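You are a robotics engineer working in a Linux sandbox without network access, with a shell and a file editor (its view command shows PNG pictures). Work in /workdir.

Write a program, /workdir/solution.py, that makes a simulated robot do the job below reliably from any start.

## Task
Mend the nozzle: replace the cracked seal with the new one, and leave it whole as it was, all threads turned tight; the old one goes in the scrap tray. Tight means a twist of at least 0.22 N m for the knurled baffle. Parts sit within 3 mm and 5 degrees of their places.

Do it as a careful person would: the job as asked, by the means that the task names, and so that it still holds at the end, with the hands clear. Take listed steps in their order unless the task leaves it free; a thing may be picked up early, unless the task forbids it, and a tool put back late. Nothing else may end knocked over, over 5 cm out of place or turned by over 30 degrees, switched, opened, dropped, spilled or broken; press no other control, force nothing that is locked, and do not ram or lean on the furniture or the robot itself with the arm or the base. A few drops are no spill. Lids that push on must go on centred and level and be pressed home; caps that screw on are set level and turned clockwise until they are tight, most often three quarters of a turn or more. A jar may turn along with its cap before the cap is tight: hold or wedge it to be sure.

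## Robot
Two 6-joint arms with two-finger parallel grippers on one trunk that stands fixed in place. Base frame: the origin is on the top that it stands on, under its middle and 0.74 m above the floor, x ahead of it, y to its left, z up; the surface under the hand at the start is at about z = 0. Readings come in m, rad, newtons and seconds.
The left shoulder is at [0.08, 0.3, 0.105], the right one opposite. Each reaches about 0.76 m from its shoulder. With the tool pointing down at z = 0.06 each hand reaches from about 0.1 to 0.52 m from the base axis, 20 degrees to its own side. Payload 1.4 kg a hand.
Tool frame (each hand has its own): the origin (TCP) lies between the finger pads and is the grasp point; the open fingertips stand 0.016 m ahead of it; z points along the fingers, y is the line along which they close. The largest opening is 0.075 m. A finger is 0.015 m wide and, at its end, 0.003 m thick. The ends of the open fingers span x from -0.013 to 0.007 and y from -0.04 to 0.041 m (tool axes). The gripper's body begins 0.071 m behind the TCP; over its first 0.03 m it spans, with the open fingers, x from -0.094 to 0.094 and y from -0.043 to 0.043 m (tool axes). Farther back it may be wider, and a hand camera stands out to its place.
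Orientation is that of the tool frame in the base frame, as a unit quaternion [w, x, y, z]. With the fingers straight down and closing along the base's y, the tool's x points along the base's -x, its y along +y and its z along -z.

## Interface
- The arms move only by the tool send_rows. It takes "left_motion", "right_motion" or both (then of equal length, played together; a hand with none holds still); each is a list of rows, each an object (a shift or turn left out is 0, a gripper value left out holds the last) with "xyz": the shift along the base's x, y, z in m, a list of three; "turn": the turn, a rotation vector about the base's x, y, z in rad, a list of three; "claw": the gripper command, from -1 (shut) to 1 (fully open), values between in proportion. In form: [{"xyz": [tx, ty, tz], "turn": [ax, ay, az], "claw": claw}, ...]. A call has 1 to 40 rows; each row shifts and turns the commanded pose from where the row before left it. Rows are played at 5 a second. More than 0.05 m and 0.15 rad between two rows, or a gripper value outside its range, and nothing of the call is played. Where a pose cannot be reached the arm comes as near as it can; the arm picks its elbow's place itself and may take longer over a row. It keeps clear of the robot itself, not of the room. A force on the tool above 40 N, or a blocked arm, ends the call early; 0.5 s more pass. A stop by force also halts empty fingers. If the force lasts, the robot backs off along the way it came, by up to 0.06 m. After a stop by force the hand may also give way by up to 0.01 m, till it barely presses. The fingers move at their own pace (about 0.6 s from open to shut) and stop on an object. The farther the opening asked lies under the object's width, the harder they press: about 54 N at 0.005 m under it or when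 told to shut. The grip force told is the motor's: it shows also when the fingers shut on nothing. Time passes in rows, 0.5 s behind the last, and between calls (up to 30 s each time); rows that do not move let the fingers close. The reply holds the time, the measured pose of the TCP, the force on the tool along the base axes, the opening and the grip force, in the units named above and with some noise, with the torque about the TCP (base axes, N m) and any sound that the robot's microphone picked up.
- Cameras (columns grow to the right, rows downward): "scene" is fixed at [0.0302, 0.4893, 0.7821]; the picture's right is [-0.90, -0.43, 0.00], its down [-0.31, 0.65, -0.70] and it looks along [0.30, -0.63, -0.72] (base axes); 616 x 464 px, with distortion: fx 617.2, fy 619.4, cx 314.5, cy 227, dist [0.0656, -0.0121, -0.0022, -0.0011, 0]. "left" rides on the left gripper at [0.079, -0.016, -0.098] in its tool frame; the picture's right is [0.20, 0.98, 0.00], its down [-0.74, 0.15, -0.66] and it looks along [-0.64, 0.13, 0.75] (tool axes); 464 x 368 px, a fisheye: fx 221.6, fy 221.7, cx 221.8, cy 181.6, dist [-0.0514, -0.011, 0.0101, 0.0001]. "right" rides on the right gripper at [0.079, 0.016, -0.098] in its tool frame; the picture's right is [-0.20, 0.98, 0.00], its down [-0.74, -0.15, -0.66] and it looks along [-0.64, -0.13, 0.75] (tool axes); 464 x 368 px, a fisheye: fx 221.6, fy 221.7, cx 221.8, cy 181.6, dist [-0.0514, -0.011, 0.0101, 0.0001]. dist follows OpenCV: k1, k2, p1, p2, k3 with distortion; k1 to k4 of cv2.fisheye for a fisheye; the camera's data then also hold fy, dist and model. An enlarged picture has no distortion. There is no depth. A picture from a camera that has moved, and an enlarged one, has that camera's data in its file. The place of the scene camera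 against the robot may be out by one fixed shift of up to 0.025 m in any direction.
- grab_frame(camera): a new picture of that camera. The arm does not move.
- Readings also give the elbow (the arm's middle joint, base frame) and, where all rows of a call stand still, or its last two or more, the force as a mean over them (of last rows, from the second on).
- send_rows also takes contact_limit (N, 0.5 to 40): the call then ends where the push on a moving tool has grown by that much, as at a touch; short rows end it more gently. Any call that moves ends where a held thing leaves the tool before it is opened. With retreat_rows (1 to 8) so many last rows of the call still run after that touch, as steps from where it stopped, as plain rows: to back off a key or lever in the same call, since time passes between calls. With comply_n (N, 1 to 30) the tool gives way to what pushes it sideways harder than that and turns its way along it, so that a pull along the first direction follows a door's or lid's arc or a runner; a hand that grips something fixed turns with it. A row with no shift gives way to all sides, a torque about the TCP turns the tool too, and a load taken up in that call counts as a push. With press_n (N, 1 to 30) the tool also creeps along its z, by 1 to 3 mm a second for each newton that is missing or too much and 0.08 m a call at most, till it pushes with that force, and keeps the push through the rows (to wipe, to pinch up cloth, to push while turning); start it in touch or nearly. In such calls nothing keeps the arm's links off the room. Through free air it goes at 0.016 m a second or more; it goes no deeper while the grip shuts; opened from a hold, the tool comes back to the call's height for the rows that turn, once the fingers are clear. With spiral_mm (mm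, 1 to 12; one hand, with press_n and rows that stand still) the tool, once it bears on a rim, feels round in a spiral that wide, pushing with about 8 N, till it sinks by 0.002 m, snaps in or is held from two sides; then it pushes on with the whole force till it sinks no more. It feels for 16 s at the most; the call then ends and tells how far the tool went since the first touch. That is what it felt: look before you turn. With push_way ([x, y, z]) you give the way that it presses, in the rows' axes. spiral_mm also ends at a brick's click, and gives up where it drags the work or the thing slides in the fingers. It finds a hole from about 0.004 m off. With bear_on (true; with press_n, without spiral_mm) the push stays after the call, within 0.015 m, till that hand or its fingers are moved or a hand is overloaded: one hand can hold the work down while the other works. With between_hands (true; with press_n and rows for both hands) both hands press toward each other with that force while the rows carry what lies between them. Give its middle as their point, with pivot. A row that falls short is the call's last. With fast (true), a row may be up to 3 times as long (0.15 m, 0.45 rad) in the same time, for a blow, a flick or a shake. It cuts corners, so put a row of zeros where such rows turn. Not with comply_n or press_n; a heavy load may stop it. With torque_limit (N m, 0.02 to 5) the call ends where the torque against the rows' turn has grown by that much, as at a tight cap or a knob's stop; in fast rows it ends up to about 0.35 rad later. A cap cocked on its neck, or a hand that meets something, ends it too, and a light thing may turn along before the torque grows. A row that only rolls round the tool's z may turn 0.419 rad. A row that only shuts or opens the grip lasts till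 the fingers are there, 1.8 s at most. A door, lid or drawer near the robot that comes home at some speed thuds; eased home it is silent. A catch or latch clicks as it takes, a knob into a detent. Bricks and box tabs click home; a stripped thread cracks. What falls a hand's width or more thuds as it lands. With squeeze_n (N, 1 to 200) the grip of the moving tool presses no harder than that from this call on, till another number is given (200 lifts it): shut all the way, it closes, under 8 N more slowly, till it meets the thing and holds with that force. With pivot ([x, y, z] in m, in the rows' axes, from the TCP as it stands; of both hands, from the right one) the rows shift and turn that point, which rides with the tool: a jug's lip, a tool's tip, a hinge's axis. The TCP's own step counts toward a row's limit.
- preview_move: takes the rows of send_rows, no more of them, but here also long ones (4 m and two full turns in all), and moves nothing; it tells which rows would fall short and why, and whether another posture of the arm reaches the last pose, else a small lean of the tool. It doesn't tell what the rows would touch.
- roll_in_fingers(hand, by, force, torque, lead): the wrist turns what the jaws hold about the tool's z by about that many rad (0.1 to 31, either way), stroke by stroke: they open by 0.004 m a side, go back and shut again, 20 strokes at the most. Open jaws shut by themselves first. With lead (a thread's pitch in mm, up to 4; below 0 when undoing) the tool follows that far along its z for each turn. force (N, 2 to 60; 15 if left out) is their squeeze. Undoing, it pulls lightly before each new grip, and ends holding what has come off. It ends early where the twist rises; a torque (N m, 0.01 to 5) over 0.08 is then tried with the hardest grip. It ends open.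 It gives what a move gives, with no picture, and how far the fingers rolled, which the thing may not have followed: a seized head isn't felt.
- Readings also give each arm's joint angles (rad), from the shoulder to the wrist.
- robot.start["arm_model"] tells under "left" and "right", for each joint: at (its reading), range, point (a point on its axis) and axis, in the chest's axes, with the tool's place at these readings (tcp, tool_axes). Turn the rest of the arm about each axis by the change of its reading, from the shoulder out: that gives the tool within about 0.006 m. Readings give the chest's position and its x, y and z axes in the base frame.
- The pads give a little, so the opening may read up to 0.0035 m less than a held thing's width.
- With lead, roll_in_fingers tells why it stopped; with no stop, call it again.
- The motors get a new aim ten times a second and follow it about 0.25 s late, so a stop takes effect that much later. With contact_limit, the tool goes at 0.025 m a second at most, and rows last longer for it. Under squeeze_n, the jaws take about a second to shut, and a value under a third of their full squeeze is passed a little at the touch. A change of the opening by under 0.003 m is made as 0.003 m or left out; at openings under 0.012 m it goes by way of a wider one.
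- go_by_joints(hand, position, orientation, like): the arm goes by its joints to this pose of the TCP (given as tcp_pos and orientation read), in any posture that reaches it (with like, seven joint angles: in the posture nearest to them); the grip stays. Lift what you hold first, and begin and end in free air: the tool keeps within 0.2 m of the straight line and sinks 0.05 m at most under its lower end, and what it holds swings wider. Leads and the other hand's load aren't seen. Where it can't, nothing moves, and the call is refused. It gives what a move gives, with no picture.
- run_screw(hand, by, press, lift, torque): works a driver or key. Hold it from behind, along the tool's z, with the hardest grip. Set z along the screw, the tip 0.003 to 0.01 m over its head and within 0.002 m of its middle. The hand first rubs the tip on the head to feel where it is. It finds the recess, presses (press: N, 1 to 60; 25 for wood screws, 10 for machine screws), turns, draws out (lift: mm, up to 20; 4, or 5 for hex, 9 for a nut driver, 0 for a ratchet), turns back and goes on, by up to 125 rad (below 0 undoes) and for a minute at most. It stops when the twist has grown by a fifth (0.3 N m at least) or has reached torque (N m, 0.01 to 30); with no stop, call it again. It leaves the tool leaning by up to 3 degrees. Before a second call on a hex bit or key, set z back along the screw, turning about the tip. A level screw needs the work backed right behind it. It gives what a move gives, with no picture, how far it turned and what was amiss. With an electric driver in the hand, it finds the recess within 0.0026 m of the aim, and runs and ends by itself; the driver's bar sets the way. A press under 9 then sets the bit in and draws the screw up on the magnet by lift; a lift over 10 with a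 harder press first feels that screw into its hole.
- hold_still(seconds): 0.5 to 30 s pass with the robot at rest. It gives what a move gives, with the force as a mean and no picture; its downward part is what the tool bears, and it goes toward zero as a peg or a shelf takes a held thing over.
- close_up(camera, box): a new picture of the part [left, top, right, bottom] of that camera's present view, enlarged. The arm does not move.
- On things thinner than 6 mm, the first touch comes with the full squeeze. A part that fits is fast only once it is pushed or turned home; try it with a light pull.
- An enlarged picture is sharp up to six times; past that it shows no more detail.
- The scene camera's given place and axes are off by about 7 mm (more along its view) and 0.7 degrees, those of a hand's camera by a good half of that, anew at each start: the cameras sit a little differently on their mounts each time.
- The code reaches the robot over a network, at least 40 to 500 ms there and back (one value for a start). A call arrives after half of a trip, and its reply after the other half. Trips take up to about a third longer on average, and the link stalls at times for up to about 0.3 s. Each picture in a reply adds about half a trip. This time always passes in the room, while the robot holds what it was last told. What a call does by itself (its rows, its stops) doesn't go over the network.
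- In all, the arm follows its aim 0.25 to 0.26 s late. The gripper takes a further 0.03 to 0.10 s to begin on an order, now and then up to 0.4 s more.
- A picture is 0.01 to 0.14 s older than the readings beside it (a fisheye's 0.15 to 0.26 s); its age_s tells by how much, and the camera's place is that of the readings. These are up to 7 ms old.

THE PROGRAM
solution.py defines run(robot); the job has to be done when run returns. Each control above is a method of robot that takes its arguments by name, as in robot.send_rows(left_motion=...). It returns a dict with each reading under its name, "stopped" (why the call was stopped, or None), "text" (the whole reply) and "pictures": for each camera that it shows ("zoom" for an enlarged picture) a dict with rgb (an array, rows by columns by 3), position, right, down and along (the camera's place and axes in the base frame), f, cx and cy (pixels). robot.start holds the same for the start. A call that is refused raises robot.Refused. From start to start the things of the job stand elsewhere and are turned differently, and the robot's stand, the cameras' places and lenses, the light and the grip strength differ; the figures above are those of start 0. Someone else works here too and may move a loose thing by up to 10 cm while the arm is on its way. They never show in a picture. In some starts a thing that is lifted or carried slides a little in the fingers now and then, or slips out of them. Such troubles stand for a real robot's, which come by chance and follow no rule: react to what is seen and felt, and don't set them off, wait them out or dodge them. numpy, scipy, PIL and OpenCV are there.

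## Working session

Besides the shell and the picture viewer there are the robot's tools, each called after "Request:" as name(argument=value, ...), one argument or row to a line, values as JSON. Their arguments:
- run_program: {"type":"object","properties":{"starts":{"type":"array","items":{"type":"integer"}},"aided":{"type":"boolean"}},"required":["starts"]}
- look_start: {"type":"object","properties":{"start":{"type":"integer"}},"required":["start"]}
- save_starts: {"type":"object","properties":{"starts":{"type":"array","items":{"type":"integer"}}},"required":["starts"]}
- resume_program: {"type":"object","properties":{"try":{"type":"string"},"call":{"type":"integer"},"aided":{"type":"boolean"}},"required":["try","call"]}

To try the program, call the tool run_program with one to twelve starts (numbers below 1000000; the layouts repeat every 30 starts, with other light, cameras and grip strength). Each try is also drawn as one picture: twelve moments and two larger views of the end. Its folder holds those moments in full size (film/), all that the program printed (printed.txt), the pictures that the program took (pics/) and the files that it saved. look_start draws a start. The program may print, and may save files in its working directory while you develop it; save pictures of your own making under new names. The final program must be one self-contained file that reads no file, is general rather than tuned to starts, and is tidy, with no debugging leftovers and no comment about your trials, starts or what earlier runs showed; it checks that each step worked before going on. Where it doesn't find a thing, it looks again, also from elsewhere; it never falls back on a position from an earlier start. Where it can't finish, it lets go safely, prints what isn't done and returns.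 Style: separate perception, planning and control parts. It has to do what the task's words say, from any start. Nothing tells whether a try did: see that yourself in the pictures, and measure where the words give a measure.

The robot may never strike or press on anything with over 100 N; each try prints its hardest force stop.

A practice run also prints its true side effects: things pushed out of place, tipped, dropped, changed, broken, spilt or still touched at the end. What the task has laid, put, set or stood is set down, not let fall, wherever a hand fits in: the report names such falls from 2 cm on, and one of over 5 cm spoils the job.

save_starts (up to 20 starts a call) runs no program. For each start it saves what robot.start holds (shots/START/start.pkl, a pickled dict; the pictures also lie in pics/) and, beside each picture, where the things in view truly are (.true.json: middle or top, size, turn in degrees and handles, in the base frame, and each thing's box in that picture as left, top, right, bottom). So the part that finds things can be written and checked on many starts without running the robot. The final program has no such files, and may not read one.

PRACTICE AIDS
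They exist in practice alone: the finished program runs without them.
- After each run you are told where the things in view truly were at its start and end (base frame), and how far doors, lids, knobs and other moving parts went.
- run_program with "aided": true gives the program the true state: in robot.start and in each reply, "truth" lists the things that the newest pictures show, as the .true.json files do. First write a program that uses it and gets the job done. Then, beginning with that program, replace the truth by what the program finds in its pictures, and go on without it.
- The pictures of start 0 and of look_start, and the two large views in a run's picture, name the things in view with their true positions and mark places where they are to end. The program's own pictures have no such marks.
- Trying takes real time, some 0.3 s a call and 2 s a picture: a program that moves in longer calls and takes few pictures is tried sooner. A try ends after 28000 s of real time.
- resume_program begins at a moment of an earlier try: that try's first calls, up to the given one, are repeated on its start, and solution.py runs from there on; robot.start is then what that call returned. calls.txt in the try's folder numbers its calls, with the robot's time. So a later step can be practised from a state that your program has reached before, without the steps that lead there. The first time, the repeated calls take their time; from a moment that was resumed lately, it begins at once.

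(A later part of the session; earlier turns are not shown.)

View /workdir/tmp/a.png

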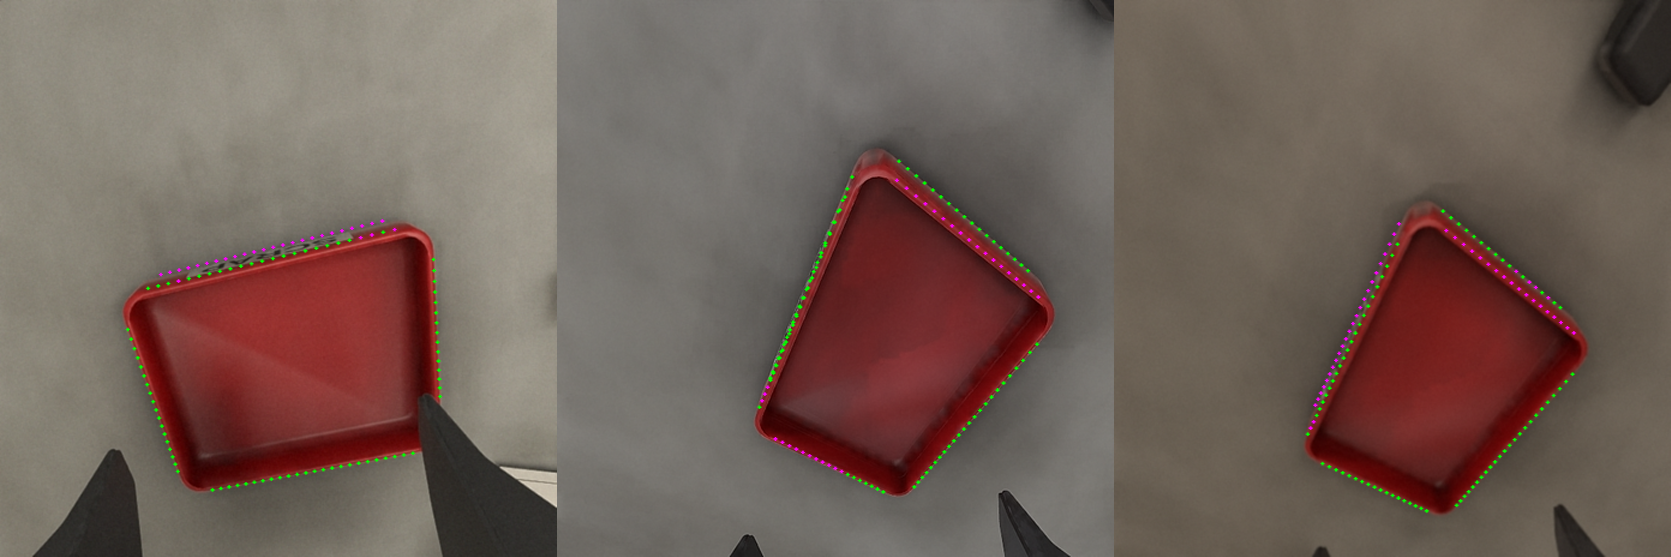

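```bash
cd /workdir; ls -la . src dev tmp runs | head -120; wc -l src/*.py dev/*.py; cat src/a_geometry.py src/b_shapes.py
```

```text
.:
total 76
drwxr-xr-x 10 agent agent  4096 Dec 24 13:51 .
drwxr-xr-x 22 root  root   4096 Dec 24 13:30 ..
drwxr-xr-x  2 agent agent  4096 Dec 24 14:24 __pycache__
drwxr-xr-x  2 agent agent  4096 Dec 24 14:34 dev
-rwxr-xr-x  1 agent agent   104 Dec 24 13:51 mk.sh
drwxr-xr-x  2 agent agent  4096 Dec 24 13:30 pics
drwxr-xr-x 32 agent agent  4096 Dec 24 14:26 runs
drwxr-xr-x 31 agent agent  4096 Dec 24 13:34 shots
-rw-r--r--  1 agent agent 31355 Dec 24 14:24 solution.py
drwxr-xr-x  2 agent agent  4096 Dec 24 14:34 src
drwxr-xr-x  3 agent agent  4096 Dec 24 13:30 start0
drwxr-xr-x  2 agent agent  4096 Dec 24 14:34 tmp

dev:
total 72
drwxr-xr-x  2 agent agent 4096 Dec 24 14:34 .
drwxr-xr-x 10 agent agent 4096 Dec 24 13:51 ..
-rw-r--r--  1 agent agent 2883 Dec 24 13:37 base.py
-rw-r--r--  1 agent agent 1417 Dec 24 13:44 calib.py
-rw-r--r--  1 agent agent  966 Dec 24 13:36 e1.py
-rw-r--r--  1 agent agent  413 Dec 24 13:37 e2.py
-rw-r--r--  1 agent agent 1167 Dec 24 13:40 e3.py
-rw-r--r--  1 agent agent  841 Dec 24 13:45 e4.py
-rw-r--r--  1 agent agent  457 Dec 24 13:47 e5.py
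-rw-r--r--  1 agent agent 2020 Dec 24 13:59 e6.py
-rw-r--r--  1 agent agent 3157 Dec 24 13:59 e7.py
-rw-r--r--  1 agent agent 1756 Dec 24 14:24 e8.py
-rw-r--r--  1 agent agent  716 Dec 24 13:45 kin.py
-rw-r--r--  1 agent agent 2767 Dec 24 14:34 lib.py
-rw-r--r--  1 agent agent 1970 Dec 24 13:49 shapes.py
-rw-r--r--  1 agent agent 7556 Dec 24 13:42 vis.py
-rw-r--r--  1 agent agent  899 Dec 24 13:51 wrap.py

runs:
total 128
drwxr-xr-x 32 agent agent 4096 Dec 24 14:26 .
drwxr-xr-x 10 agent agent 4096 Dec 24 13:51 ..
drwxr-xr-x  4 agent agent 4096 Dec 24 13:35 003_start29
drwxr-xr-x  4 agent agent 4096 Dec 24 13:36 004_start29
drwxr-xr-x  4 agent agent 4096 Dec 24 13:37 005_start10
drwxr-xr-x  4 agent agent 4096 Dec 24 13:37 005_start16
drwxr-xr-x  4 agent agent 4096 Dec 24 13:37 005_start3
drwxr-xr-x  4 agent agent 4096 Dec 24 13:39 006_start10
drwxr-xr-x  4 agent agent 4096 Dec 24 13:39 006_start29
drwxr-xr-x  4 agent agent 4096 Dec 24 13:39 006_start3
drwxr-xr-x  4 agent agent 4096 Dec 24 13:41 007_start10
drwxr-xr-x  4 agent agent 4096 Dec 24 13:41 007_start29
drwxr-xr-x  4 agent agent 4096 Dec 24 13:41 007_start3
drwxr-xr-x  4 agent agent 4096 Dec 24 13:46 008_start16
drwxr-xr-x  4 agent agent 4096 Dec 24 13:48 009_start0
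drwxr-xr-x  4 agent agent 4096 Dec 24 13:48 009_start12
drwxr-xr-x  4 agent agent 4096 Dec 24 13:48 009_start17
drwxr-xr-x  4 agent agent 4096 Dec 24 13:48 009_start21
drwxr-xr-x  4 agent agent 4096 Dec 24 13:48 009_start24
drwxr-xr-x  4 agent agent 4096 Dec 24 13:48 009_start28
drwxr-xr-x  4 agent agent 4096 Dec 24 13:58 010_start29
drwxr-xr-x  4 agent agent 4096 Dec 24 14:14 011_start3
drwxr-xr-x  4 agent agent 4096 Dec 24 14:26 012_start0
drwxr-xr-x  4 agent agent 4096 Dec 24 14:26 012_start10
drwxr-xr-x  4 agent agent 4096 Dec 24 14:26 012_start14
drwxr-xr-x  4 agent agent 4096 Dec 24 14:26 012_start15
drwxr-xr-x  4 agent agent 4096 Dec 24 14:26 012_start17
drwxr-xr-x  4 agent agent 4096 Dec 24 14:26 012_start18
drwxr-xr-x  4 agent agent 4096 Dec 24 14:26 012_start2
drwxr-xr-x  4 agent agent 4096 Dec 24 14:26 012_start21
drwxr-xr-x  4 agent agent 4096 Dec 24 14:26 012_start24
drwxr-xr-x  4 agent agent 4096 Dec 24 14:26 012_start28

src:
total 52
drwxr-xr-x  2 agent agent  4096 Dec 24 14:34 .
drwxr-xr-x 10 agent agent  4096 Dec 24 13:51 ..
-rw-r--r--  1 agent agent  2526 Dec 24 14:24 a_geometry.py
-rw-r--r--  1 agent agent  5983 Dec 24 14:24 b_shapes.py
-rw-r--r--  1 agent agent  7365 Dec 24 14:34 c_fit.py
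-rw-r--r--  1 agent agent  3866 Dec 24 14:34 d_search.py
-rw-r--r--  1 agent agent  5134 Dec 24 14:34 e_things.py
-rw-r--r--  1 agent agent 11207 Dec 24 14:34 h_arm.py

tmp:
total 163196
drwxr-xr-x  2 agent agent     4096 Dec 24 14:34 .
drwxr-xr-x 10 agent agent     4096 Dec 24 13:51 ..
-rw-r--r--  1 agent agent      922 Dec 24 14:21 D.pkl
-rw-r--r--  1 agent agent      225 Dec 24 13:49 F.pkl
-rw-r--r--  1 agent agent   954885 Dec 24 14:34 a.png
-rw-r--r--  1 agent agent  3059124 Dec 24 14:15 a1.png
-rw-r--r--  1 agent agent  3016086 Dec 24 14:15 a2.png
-rw-r--r--  1 agent agent  2979116 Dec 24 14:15 a3.png
-rw-r--r--  1 agent agent  2985398 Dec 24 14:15 a4.png
-rw-r--r--  1 agent agent    49428 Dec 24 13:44 arm1.pkl
-rw-r--r--  1 agent agent      918 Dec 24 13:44 arm1.py
-rw-r--r--  1 agent agent     1097 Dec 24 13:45 arm2.py
-rw-r--r--  1 agent agent     3632 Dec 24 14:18 c1.py
-rw-r--r--  1 agent agent     3725 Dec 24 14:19 c2.py
-rw-r--r--  1 agent agent     3775 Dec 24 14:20 c3.py
-rw-r--r--  1 agent agent     1357 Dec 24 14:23 c4.py
-rw-r--r--  1 agent agent      664 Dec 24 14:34 c5.py
-rw-r--r--  1 agent agent 34993015 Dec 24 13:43 cal1.pkl
-rw-r--r--  1 agent agent     1070 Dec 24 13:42 cal1.py
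-rw-r--r--  1 agent agent     1164 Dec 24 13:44 cal2.py
-rw-r--r--  1 agent agent   981278 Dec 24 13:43 f11.png
-rw-r--r--  1 agent agent  1019100 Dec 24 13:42 f4.png
-rw-r--r--  1 agent agent      988 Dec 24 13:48 fin.py
-rw-r--r--  1 agent agent     2142 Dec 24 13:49 fin2.py
-rw-r--r--  1 agent agent      993 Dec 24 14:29 h1.py
-rw-r--r--  1 agent agent   101138 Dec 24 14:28 k1.pkl
-rw-r--r--  1 agent agent     1815 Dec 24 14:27 k1.py
-rw-r--r--  1 agent agent      575 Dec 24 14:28 k2.py
-rw-r--r--  1 agent agent     2486 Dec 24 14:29 k3.py
-rw-r--r--  1 agent agent     1610 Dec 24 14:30 k4.py
-rw-r--r--  1 agent agent  5133270 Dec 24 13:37 l.pkl
-rw-r--r--  1 agent agent      406 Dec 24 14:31 l1.py
-rw-r--r--  1 agent agent     1551 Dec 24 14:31 l2.py
-rw-r--r--  1 agent agent  2483807 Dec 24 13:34 m0.png
-rw-r--r--  1 agent agent  2501690 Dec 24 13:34 m1.png
-rw-r--r--  1 agent agent  2436982 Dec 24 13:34 m2.png
-rw-r--r--  1 agent agent      311 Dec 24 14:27 m2.py
  111 src/a_geometry.py
  123 src/b_shapes.py
  139 src/c_fit.py
   82 src/d_search.py
  102 src/e_things.py
  247 src/h_arm.py
   54 dev/base.py
   24 dev/calib.py
   23 dev/e1.py
   10 dev/e2.py
   18 dev/e3.py
   17 dev/e4.py
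   11 dev/e5.py
   25 dev/e6.py
   44 dev/e7.py
   26 dev/e8.py
   12 dev/kin.py
   42 dev/lib.py
   22 dev/shapes.py
  118 dev/vis.py
   15 dev/wrap.py
 1265 total
"""Replace the cracked seal of a fog nozzle with the new one and put the nozzle together again."""
import itertools

import cv2
import numpy as np
from scipy.spatial.transform import Rotation

# ======================================================================================
# Geometry: poses are 4 x 4 matrices, lengths are in metres and angles in radians
# ======================================================================================

MM = 0.001
DEG = np.pi / 180
X, Y, Z = np.eye(3)


def unit(v):
    return v / (np.linalg.norm(v, axis=-1, keepdims=True) + 1e-12)


def rot(vector):
    return cv2.Rodrigues(np.asarray(vector, float))[0]


def rotvec(R):
    return Rotation.from_matrix(R).as_rotvec()


def pose(R=np.eye(3), p=(0, 0, 0)):
    T = np.eye(4)
    T[:3, :3], T[:3, 3] = R, p
    return T


def shift(x=0.0, y=0.0, z=0.0):
    return pose(p=(x, y, z))


def upright(p, yaw=0.0):
    return pose(rot(Z * yaw), p)


def inv(T):
    return pose(T[:3, :3].T, -T[:3, :3].T @ T[:3, 3])


def apply(T, points):
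    return np.asarray(points) @ T[:3, :3].T + T[:3, 3]


def twist(x):
    return pose(rot(x[3:]), x[:3])


def untwist(T):
    return np.r_[T[:3, 3], rotvec(T[:3, :3])]


def gap_between(T, goal):
    """Shift and turn, in the outer frame's axes, that lead from one pose to another."""
    return np.r_[goal[:3, 3] - T[:3, 3], rotvec(goal[:3, :3] @ T[:3, :3].T)]


def blend(T, goal, share):
    d = gap_between(T, goal) * share
    return pose(rot(d[3:]) @ T[:3, :3], T[:3, 3] + d[:3])


def nearest_rotation(M):
    U, _, Vt = np.linalg.svd(M)
    return U @ Vt


def wrap(angle):
    return (angle + np.pi) % (2 * np.pi) - np.pi


def heading(v):
    return np.arctan2(v[1], v[0])


def tilt_of(T):
    return np.arccos(np.clip(T[2, 2], -1, 1))


def apart(a, b):
    """Distance between two points, seen from above."""
    return float(np.hypot(a[0] - b[0], a[1] - b[1]))


def jacobian(function, size, step=1e-5):
    base = function(np.zeros(size))
    return np.stack([(function(d * step) - base) / step for d in np.eye(size)], -1)


FINGERS_DOWN = pose(np.diag([-1.0, 1.0, -1.0]))


def hand_at(p, yaw, lean=0.0):
    """Tool pose with the fingers down and the camera looking along yaw; they lean that way too."""
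    return upright(p, yaw) @ pose(rot(-Y * lean)) @ FINGERS_DOWN


def polar(centre, radius, bearing, z=0.0):
    return np.array([centre[0] + radius * np.cos(bearing), centre[1] + radius * np.sin(bearing), z])


def yaw_of_hand(T):
    return heading(-T[:3, 0])


# ======================================================================================
# Perception, part 1: the shapes of things
# ======================================================================================

# How the colour on the inner side of an outline differs from that on its outer side.
ANY = (0, 0, 0)
DARK = (-0.577, -0.577, -0.577)
LIGHT = (0.577, 0.577, 0.577)
RED = (1, -0.8, -0.2)
ORANGE = (0.7, 0, -0.7)
GOLD = (0.4, 0.4, -0.8)
GREEN = (-0.9, 0.9, 0)
BROWN = (0.7, -0.1, -1)


def edge_points(centre, tangent, radius, outward, cue, shown=True):
    """Rows of: centre (3), tangent (3), rounding radius, outward way (3), colour cue (3), shown."""
    n = len(centre)
    tangent, outward, cue = (np.broadcast_to(v, (n, 3)) for v in (tangent, outward, cue))
    return np.c_[centre, tangent, np.full(n, radius), outward, cue, np.broadcast_to(shown, n)]


def edge(a, b, outward, cue, n, radius=0.0, shown=True):
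    a, b = np.array(a, float), np.array(b, float)
    along = (np.arange(n)[:, None] + 0.5) / n
    return edge_points(a + along * (b - a), unit(b - a), radius, outward, cue, shown)


def slab_span(start, way, low, high):
    way = np.where(abs(way) < 1e-9, 1e-9, way)
    a, b = (np.asarray(low) - start) / way, (np.asarray(high) - start) / way
    return np.minimum(a, b), np.maximum(a, b)


def behind_box(eye, points, low, high):
    enter, leave = slab_span(eye, points - eye, low, high)
    return np.minimum(leave.min(1), 1) > np.maximum(enter.max(1), 0)


def behind_tube(eye, points, radius, bore, low, high):
    way = points - eye
    a, b, c = (way[:, :2] ** 2).sum(1) + 1e-15, way[:, :2] @ eye[:2], eye[:2] @ eye[:2]
    square = b * b - a * (c - radius ** 2)
    root = np.sqrt(np.maximum(square, 0))
    enter, leave = slab_span(eye[2], way[:, 2], low, high)
    enter = np.maximum(np.maximum((-b - root) / a, enter), 0)
    leave = np.minimum(np.minimum((-b + root) / a, leave), 1)
    widest = np.maximum(*(a * t * t + 2 * b * t + c for t in (enter, leave)))
    return (square > 0) & (leave > enter) & (widest > bore ** 2)


class Lathe:
    """A round body. Its profile lists corners (radius in mm, height in mm, cue or None), from the
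    bottom of the bore round the outside to the top of the bore. A corner with a colour cue is looked
    for where it bounds the body, one with the cue ANY also where it shows as a crease."""

    def __init__(self, profile, z=0.0, n=56):
        self.corners = np.array([c[:2] for c in profile], float) * MM + [0, z]
        self.cues = [c[2] for c in profile]
        self.n = n

    def outline(self, eye):
        corners, rows = self.corners, [np.zeros((0, 14))]
        side = unit(np.roll(corners, -1, 0) - corners)
        normal = np.c_[side[:, 1], -side[:, 0]]
        angle = heading(eye) + (np.arange(self.n) + 0.5) * 2 * np.pi / self.n
        radial = np.c_[np.cos(angle), np.sin(angle), 0 * angle]
        tangent = np.c_[-radial[:, 1], radial[:, 0], 0 * angle]
        for i, ((r, z), cue) in enumerate(zip(corners, self.cues)):
            if cue is None:
                continue
            circle = radial * r + Z * z
            before, after = (radial * normal[k, 0] + Z * normal[k, 1] for k in (i - 1, i))
            facing_before, facing_after = (((eye - circle) * n).sum(1) for n in (before, after))
            outward = unit(before * abs(facing_after)[:, None] + after * abs(facing_before)[:, None])
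            shown = np.maximum(facing_before, facing_after) > 0 if cue == ANY else facing_before * facing_after < 0
            rows.append(edge_points(circle, tangent, 0, outward, cue, shown))
            if i + 1 < len(corners) and self.cues[i + 1] and normal[i, 0] > 0.9:
                r1, z1 = corners[i + 1]
                cosine = (r - (eye[2] - z) * normal[i, 1] / normal[i, 0]) / np.hypot(*eye[:2])
                for sign in (-1, 1):
                    out = rot(Z * (heading(eye) + sign * np.arccos(np.clip(cosine, -1, 1))))[:, 0]
                    rows.append(edge(out * r + Z * z, out * r1 + Z * z1, out, cue,
                                     int((z1 - z) / 0.0026) + 1, shown=abs(cosine) < 1))
        return np.vstack(rows)

    def hides(self, eye, points, grow=-0.4 * MM):
        hidden = np.zeros(len(points), bool)
        bore = min(self.corners[0, 0], self.corners[-1, 0])
        bottom, top = self.corners[:, 1].min() - grow, self.corners[:, 1].max() + grow
        for (r0, z0), (r1, z1) in zip(self.corners[:-1], self.corners[1:]):
            if z1 - z0 > 0.5 * MM:
                radius = (min(r0, r1) if grow < 0 else max(r0, r1)) + grow
                hidden |= behind_tube(eye, points, radius, bore - grow if bore else 0,
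                                      max(z0 - max(grow, 0), bottom), min(z1 + max(grow, 0), top))
        return hidden


class Shape:
    """Round bodies and straight edges whose outline can be looked for, and boxes that hide some."""

    def __init__(self, lathes=(), edges=(), boxes=()):
        self.lathes, self.edges, self.boxes = list(lathes), list(edges), boxes

    def outline(self, eye):
        """Points, tangents, outward normals, cues, visibility and owner (index of the lathe)."""
        groups = [lathe.outline(eye) for lathe in self.lathes] + self.edges
        owner = np.repeat(np.arange(len(groups)), [len(g) for g in groups])
        rows = np.vstack(groups)
        normal = unit(np.cross(rows[:, 3:6], rows[:, :3] - eye))
        normal *= np.where((normal * rows[:, 7:10]).sum(1) < 0, -1, 1)[:, None]
        points = rows[:, :3] + rows[:, 6:7] * normal
        return points, rows[:, 3:6], normal, rows[:, 10:13], (rows[:, 13] > 0) & ~self.hides(eye, points), owner

    def hides(self, eye, points, grow=-0.4 * MM):
        hidden = np.zeros(len(points), bool)
        for lathe in self.lathes:
            hidden |= lathe.hides(eye, points, grow)
        for low, high in self.boxes:
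            hidden |= behind_box(eye, points, low, high)
        return hidden
```

```bash
cd /workdir; cat src/c_fit.py src/d_search.py
```

```text
# ======================================================================================
# Perception, part 2: fitting outlines to pictures
# ======================================================================================

class View:
    """A picture with its lens and pose. Points are given in the camera's frame (right, down, along)."""

    def __init__(self, picture, camera=None):
        self.lens = picture
        self.rgb = picture["rgb"]
        self.height, self.width = self.rgb.shape[:2]
        axes = np.c_[picture["right"], picture["down"], picture["along"]]
        self.pose = pose(nearest_rotation(axes), picture["position"]) if camera is None else camera
        self.smooth = cv2.GaussianBlur(self.rgb.astype(np.float32), (0, 0), 0.7)
        self.level = max(float(np.median(self.smooth)), 30.0)
        self.blocked = np.zeros(self.rgb.shape[:2], np.uint8)

    def pixels(self, points):
        x, y, z = np.moveaxis(np.asarray(points), -1, 0)
        k = self.lens.get("dist")
        if self.lens.get("model") == "fisheye":
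            r = np.hypot(x, y) + 1e-12
            t = np.minimum(np.arctan2(r, z), 1.5)
            t = t * (1 + k[0] * t ** 2 + k[1] * t ** 4 + k[2] * t ** 6 + k[3] * t ** 8)
            u, v = t * x / r, t * y / r
        else:
            u, v = (np.clip(w / np.maximum(z, 1e-3), -3, 3) for w in (x, y))
            if k is not None:
                r2 = np.minimum(u * u + v * v, 1.5)
                gain = 1 + k[0] * r2 + k[1] * r2 ** 2 + k[4] * r2 ** 3
                u, v = (u * gain + 2 * k[2] * u * v + k[3] * (r2 + 2 * u * u),
                        v * gain + k[2] * (r2 + 2 * v * v) + 2 * k[3] * u * v)
        f = self.lens["f"]
        return np.stack([self.lens["cx"] + f * u, self.lens["cy"] + self.lens.get("fy", f) * v], -1)

    def shows(self, uv):
        u, v = np.moveaxis(uv, -1, 0)
        inside = (u > 3) & (v > 3) & (u < self.width - 4) & (v < self.height - 4)
        return inside & (self.blocked[np.where(inside, v, 0).astype(int), np.where(inside, u, 0).astype(int)] == 0)

    def colours(self, uv):
        flat = uv.astype(np.float32).reshape(len(uv), -1, 2)
        found = cv2.remap(self.smooth, flat[..., 0], flat[..., 1], cv2.INTER_LINEAR, borderMode=cv2.BORDER_REPLICATE)
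        return found.reshape(*uv.shape[:-1], 3)

    def block(self, points):
        """Leave out of account what lies within this outline."""
        corners = [self.pixels(np.linspace(a, b, 6)) for a, b in zip(points, np.roll(points, -1, 0))]
        polygon = [np.vstack(corners).round().astype(np.int32)]
        cv2.fillPoly(self.blocked, polygon, 1)
        cv2.polylines(self.blocked, polygon, True, 1, 7)


def project_outline(view, T, points, tangent, normal):
    uv = view.pixels(apply(T, points))
    along = unit(view.pixels(apply(T, points + tangent * 1e-4)) - uv)
    across = np.c_[along[:, 1], -along[:, 0]]
    across *= np.sign(((view.pixels(apply(T, points + normal * 1e-4)) - uv) * across).sum(1))[:, None]
    return uv, along, across


def contrast(view, inner, outer, cue):
    """How well the step between two colours suits the cue."""
    step = (inner - outer) / ((inner + outer).mean(-1, keepdims=True) / 4 + view.level / 2)
    return np.where(cue.any(-1), (step * cue).sum(-1), np.linalg.norm(step, axis=-1))


def trace_edges(view, uv, along, across, cue, reach):
    """For each point, the distance (pixels) to the likeliest edge across it, and that edge's weight."""
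    steps = np.arange(-reach - 1.5, reach + 1.51, 0.5)
    grid = (uv[:, None, None] + across[:, None, None] * steps[:, None, None]
            + along[:, None, None] * np.array([-1.5, 0, 1.5])[:, None])
    colour = view.colours(grid).mean(2)
    strength, steps = contrast(view, colour[:, :-4], colour[:, 4:], cue[:, None]), steps[2:-2]
    left, mid, right = strength[:, :-2], strength[:, 1:-1], strength[:, 2:]
    peak = (mid >= left) & (mid > right) & (mid > 0.05)
    merit = peak * np.sqrt(np.clip(mid, 0, 0.6)) * np.exp(-0.5 * (steps[1:-1] / reach) ** 2)
    best = np.arange(len(uv)), merit.argmax(1)
    found = merit[best] > 0
    bend = np.minimum(left[best] - 2 * mid[best] + right[best], -1e-9)
    offset = steps[1:-1][best[1]] + 0.25 * (left[best] - right[best]) / bend
    return np.where(found, offset, 0), np.where(found, np.minimum(mid[best] / 0.2, 1), 0)


class Fit:
    """The place of a shape that suits both the picture and what was expected.

    spread is the covariance, or the standard deviations, of the expected place in the shape's frame.
    Edges are looked for within reach of where they lie at the start. cover lists other shapes, with
    their places, that may hide this one."""

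    def __init__(self, view, shape, expected, spread, reach=3 * MM, start=None, cover=()):
        prior = np.linalg.inv(spread) if np.ndim(spread) == 2 else np.diag(np.array(spread) ** -2.0)
        place = expected if start is None else start
        widest = reach * view.lens["f"] / np.linalg.norm(place[:3, 3] - view.pose[:3, 3])
        for band in [*np.geomspace(max(widest, 3), 2, 3 + int(np.log2(max(widest, 3) / 3))).round(), 2]:
            T = inv(view.pose) @ place
            points, tangent, normal, cue, shown, self.owner = shape.outline(inv(T)[:3, 3])
            for other, at in cover:
                shown &= ~other.hides((inv(at) @ view.pose)[:3, 3], apply(inv(at) @ place, points), 1.5 * MM)
            uv, along, across = project_outline(view, T, points, tangent, normal)
            shown &= view.shows(uv)
            offset, weight = trace_edges(view, uv, along, across, cue, band)
            weight = weight * shown
            J = jacobian(lambda d: (view.pixels(apply(T @ twist(d), points)) * across).sum(1), 6)
            away, step = untwist(inv(expected) @ place), np.zeros(6)
            for cut in band * np.array([1.2, 0.8, 0.6, 0.6]):
                w = weight * np.clip(1 - ((offset - J @ step) / cut) ** 2, 0, 1) ** 2 / max(1, band / 3) ** 2
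                self.information = J.T @ (J * w[:, None])
                step = np.linalg.solve(self.information + prior, J.T @ (w * offset) - prior @ away)
            place = place @ twist(step)
        self.place, self.in_camera, self.shown, self.uv = place, inv(view.pose) @ place, shown, uv
        self.support = weight * (abs(offset - J @ step) < 1)
        self.score = self.support.sum() / max(shown.sum(), 30)

    def score_of(self, index):
        """The share of one round body's visible outline that the picture bears out."""
        own = self.owner == index
        return self.support[own].sum() / max(self.shown[own].sum(), 10)


def best_of(fits, enough):
    """The best of these fits; they are only worked out until one is good enough."""
    best = None
    for fit in fits:
        if best is None or fit.score > best.score:
            best = fit
        if best.score > enough:
            break
    return best


def fit_around(view, shape, expected, spread, step, rings=1, enough=0.75, cover=()):
    """The best fit from a grid of starts round the expected place."""
    grid = sorted(itertools.product(range(-rings, rings + 1), repeat=2), key=lambda cell: np.hypot(*cell))
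    starts = (expected @ shift(i * step, j * step) for i, j in grid)
    return best_of((Fit(view, shape, expected, spread, 0.8 * step, start, cover) for start in starts), enough)


# ======================================================================================
# Perception, part 3: where on the table something might be
# ======================================================================================

CELL = 0.003
TABLE = np.mgrid[-0.12:0.72:CELL, -0.72:0.45:CELL, 0:1][..., 0].transpose(1, 2, 0)


def balanced(view):
    """Hue, saturation and value, with the picture's greys made neutral."""
    colours = view.smooth[::3, ::3].reshape(-1, 3)
    greys = colours[(colours.min(1) > 15) & (colours.min(1) > 0.6 * colours.max(1))]
    grey = np.median(greys, 0) if len(greys) else np.full(3, view.level, np.float32)
    return np.moveaxis(cv2.cvtColor(view.smooth / grey, cv2.COLOR_RGB2HSV), -1, 0)


def tinted(hue, width, saturation):
    def likeness(view):
        h, s, v = balanced(view)
        return np.exp(-(((h - hue + 180) % 360 - 180) / width) ** 2) * np.clip(4 * s / saturation - 2, 0, 1) * (v > 0.15)
    return likeness


def black(view):
    _, s, v = balanced(view)
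    return np.clip((0.65 - v) / 0.2, 0, 1) * (s < 0.35)


def rough(view):
    """High where there are edges, low on the bare table."""
    grey = np.log(cv2.GaussianBlur(view.smooth.max(-1), (0, 0), 0.8) + view.level / 4)
    slope = np.hypot(cv2.Sobel(grey, -1, 1, 0), cv2.Sobel(grey, -1, 0, 1)) / 8
    return np.clip((slope - 0.015) / 0.03, 0, 1)


def from_above(view, picture, height):
    """A picture's values on the TABLE grid lifted to this height, and where they are known."""
    points = apply(inv(view.pose), TABLE + Z * height)
    uv = view.pixels(points).astype(np.float32)
    seen = view.shows(uv) & (points[..., 2] > 0.55 * np.linalg.norm(points, axis=-1))
    return cv2.remap(picture.astype(np.float32), uv[..., 0], uv[..., 1], cv2.INTER_LINEAR) * seen, seen


def disc_mean(values, inner, outer):
    reach = int(outer / CELL) + 1
    distance = np.hypot(*np.mgrid[-reach:reach + 1, -reach:reach + 1]) * CELL
    kernel = ((distance >= inner) & (distance <= outer)).astype(np.float32)
    return cv2.filter2D(values, -1, kernel / kernel.sum())


def likely_places(view, thing, weight, count=3):
    """Middles of patches that have the size and looks of a thing, the likeliest first."""
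    radius = thing.radius
    values, _ = from_above(view, thing.likeness(view), thing.level)
    merit = disc_mean(values, 0, radius) - disc_mean(values, radius + 0.008, radius + 0.025)
    merit = np.where(merit > 0.12, merit, 0) * weight
    places = []
    while len(places) < count and merit.max() > 0:
        places.append(TABLE[np.unravel_index(merit.argmax(), merit.shape)])
        merit[np.linalg.norm(TABLE - places[-1], axis=-1) < 1.5 * radius] = 0
    return places


def brightest_line(views, length):
    """The pose (x across it, to the brighter side) and strength of the plainest straight step in
    brightness that lies on the table and faces the robot."""
    slopes = []
    for view in views:
        grey, seen = from_above(view, np.log(view.smooth.mean(-1) + view.level / 4), 0.0)
        seen = cv2.erode(seen.astype(np.uint8), np.ones((7, 7), np.uint8))
        slopes.append(np.stack(np.gradient(cv2.GaussianBlur(grey, (0, 0), 1.0)), -1) * seen[..., None])
    found, size = [], max(TABLE.shape)
    for yaw in np.arange(-80, 80, 1.5) * DEG:
        turn = rot(Z * yaw)[:2, :2]
        step = sum(np.clip(slope @ turn[:, 0], -0.05, 0.05) for slope in slopes) / 0.05
        to_grid = np.c_[turn, np.array(TABLE.shape[:2]) / 2 - turn @ [size / 2, size / 2]]
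        turned = cv2.warpAffine(step, to_grid[::-1], (size, size), flags=cv2.WARP_INVERSE_MAP | cv2.INTER_LINEAR)
        _, strength, _, at = cv2.minMaxLoc(cv2.blur(turned, (1, int(length / CELL))))
        found.append((upright([*(TABLE[0, 0, :2] + to_grid @ [*at, 1] * CELL), 0], yaw), strength))
    return max(found, key=lambda line: line[1])
```

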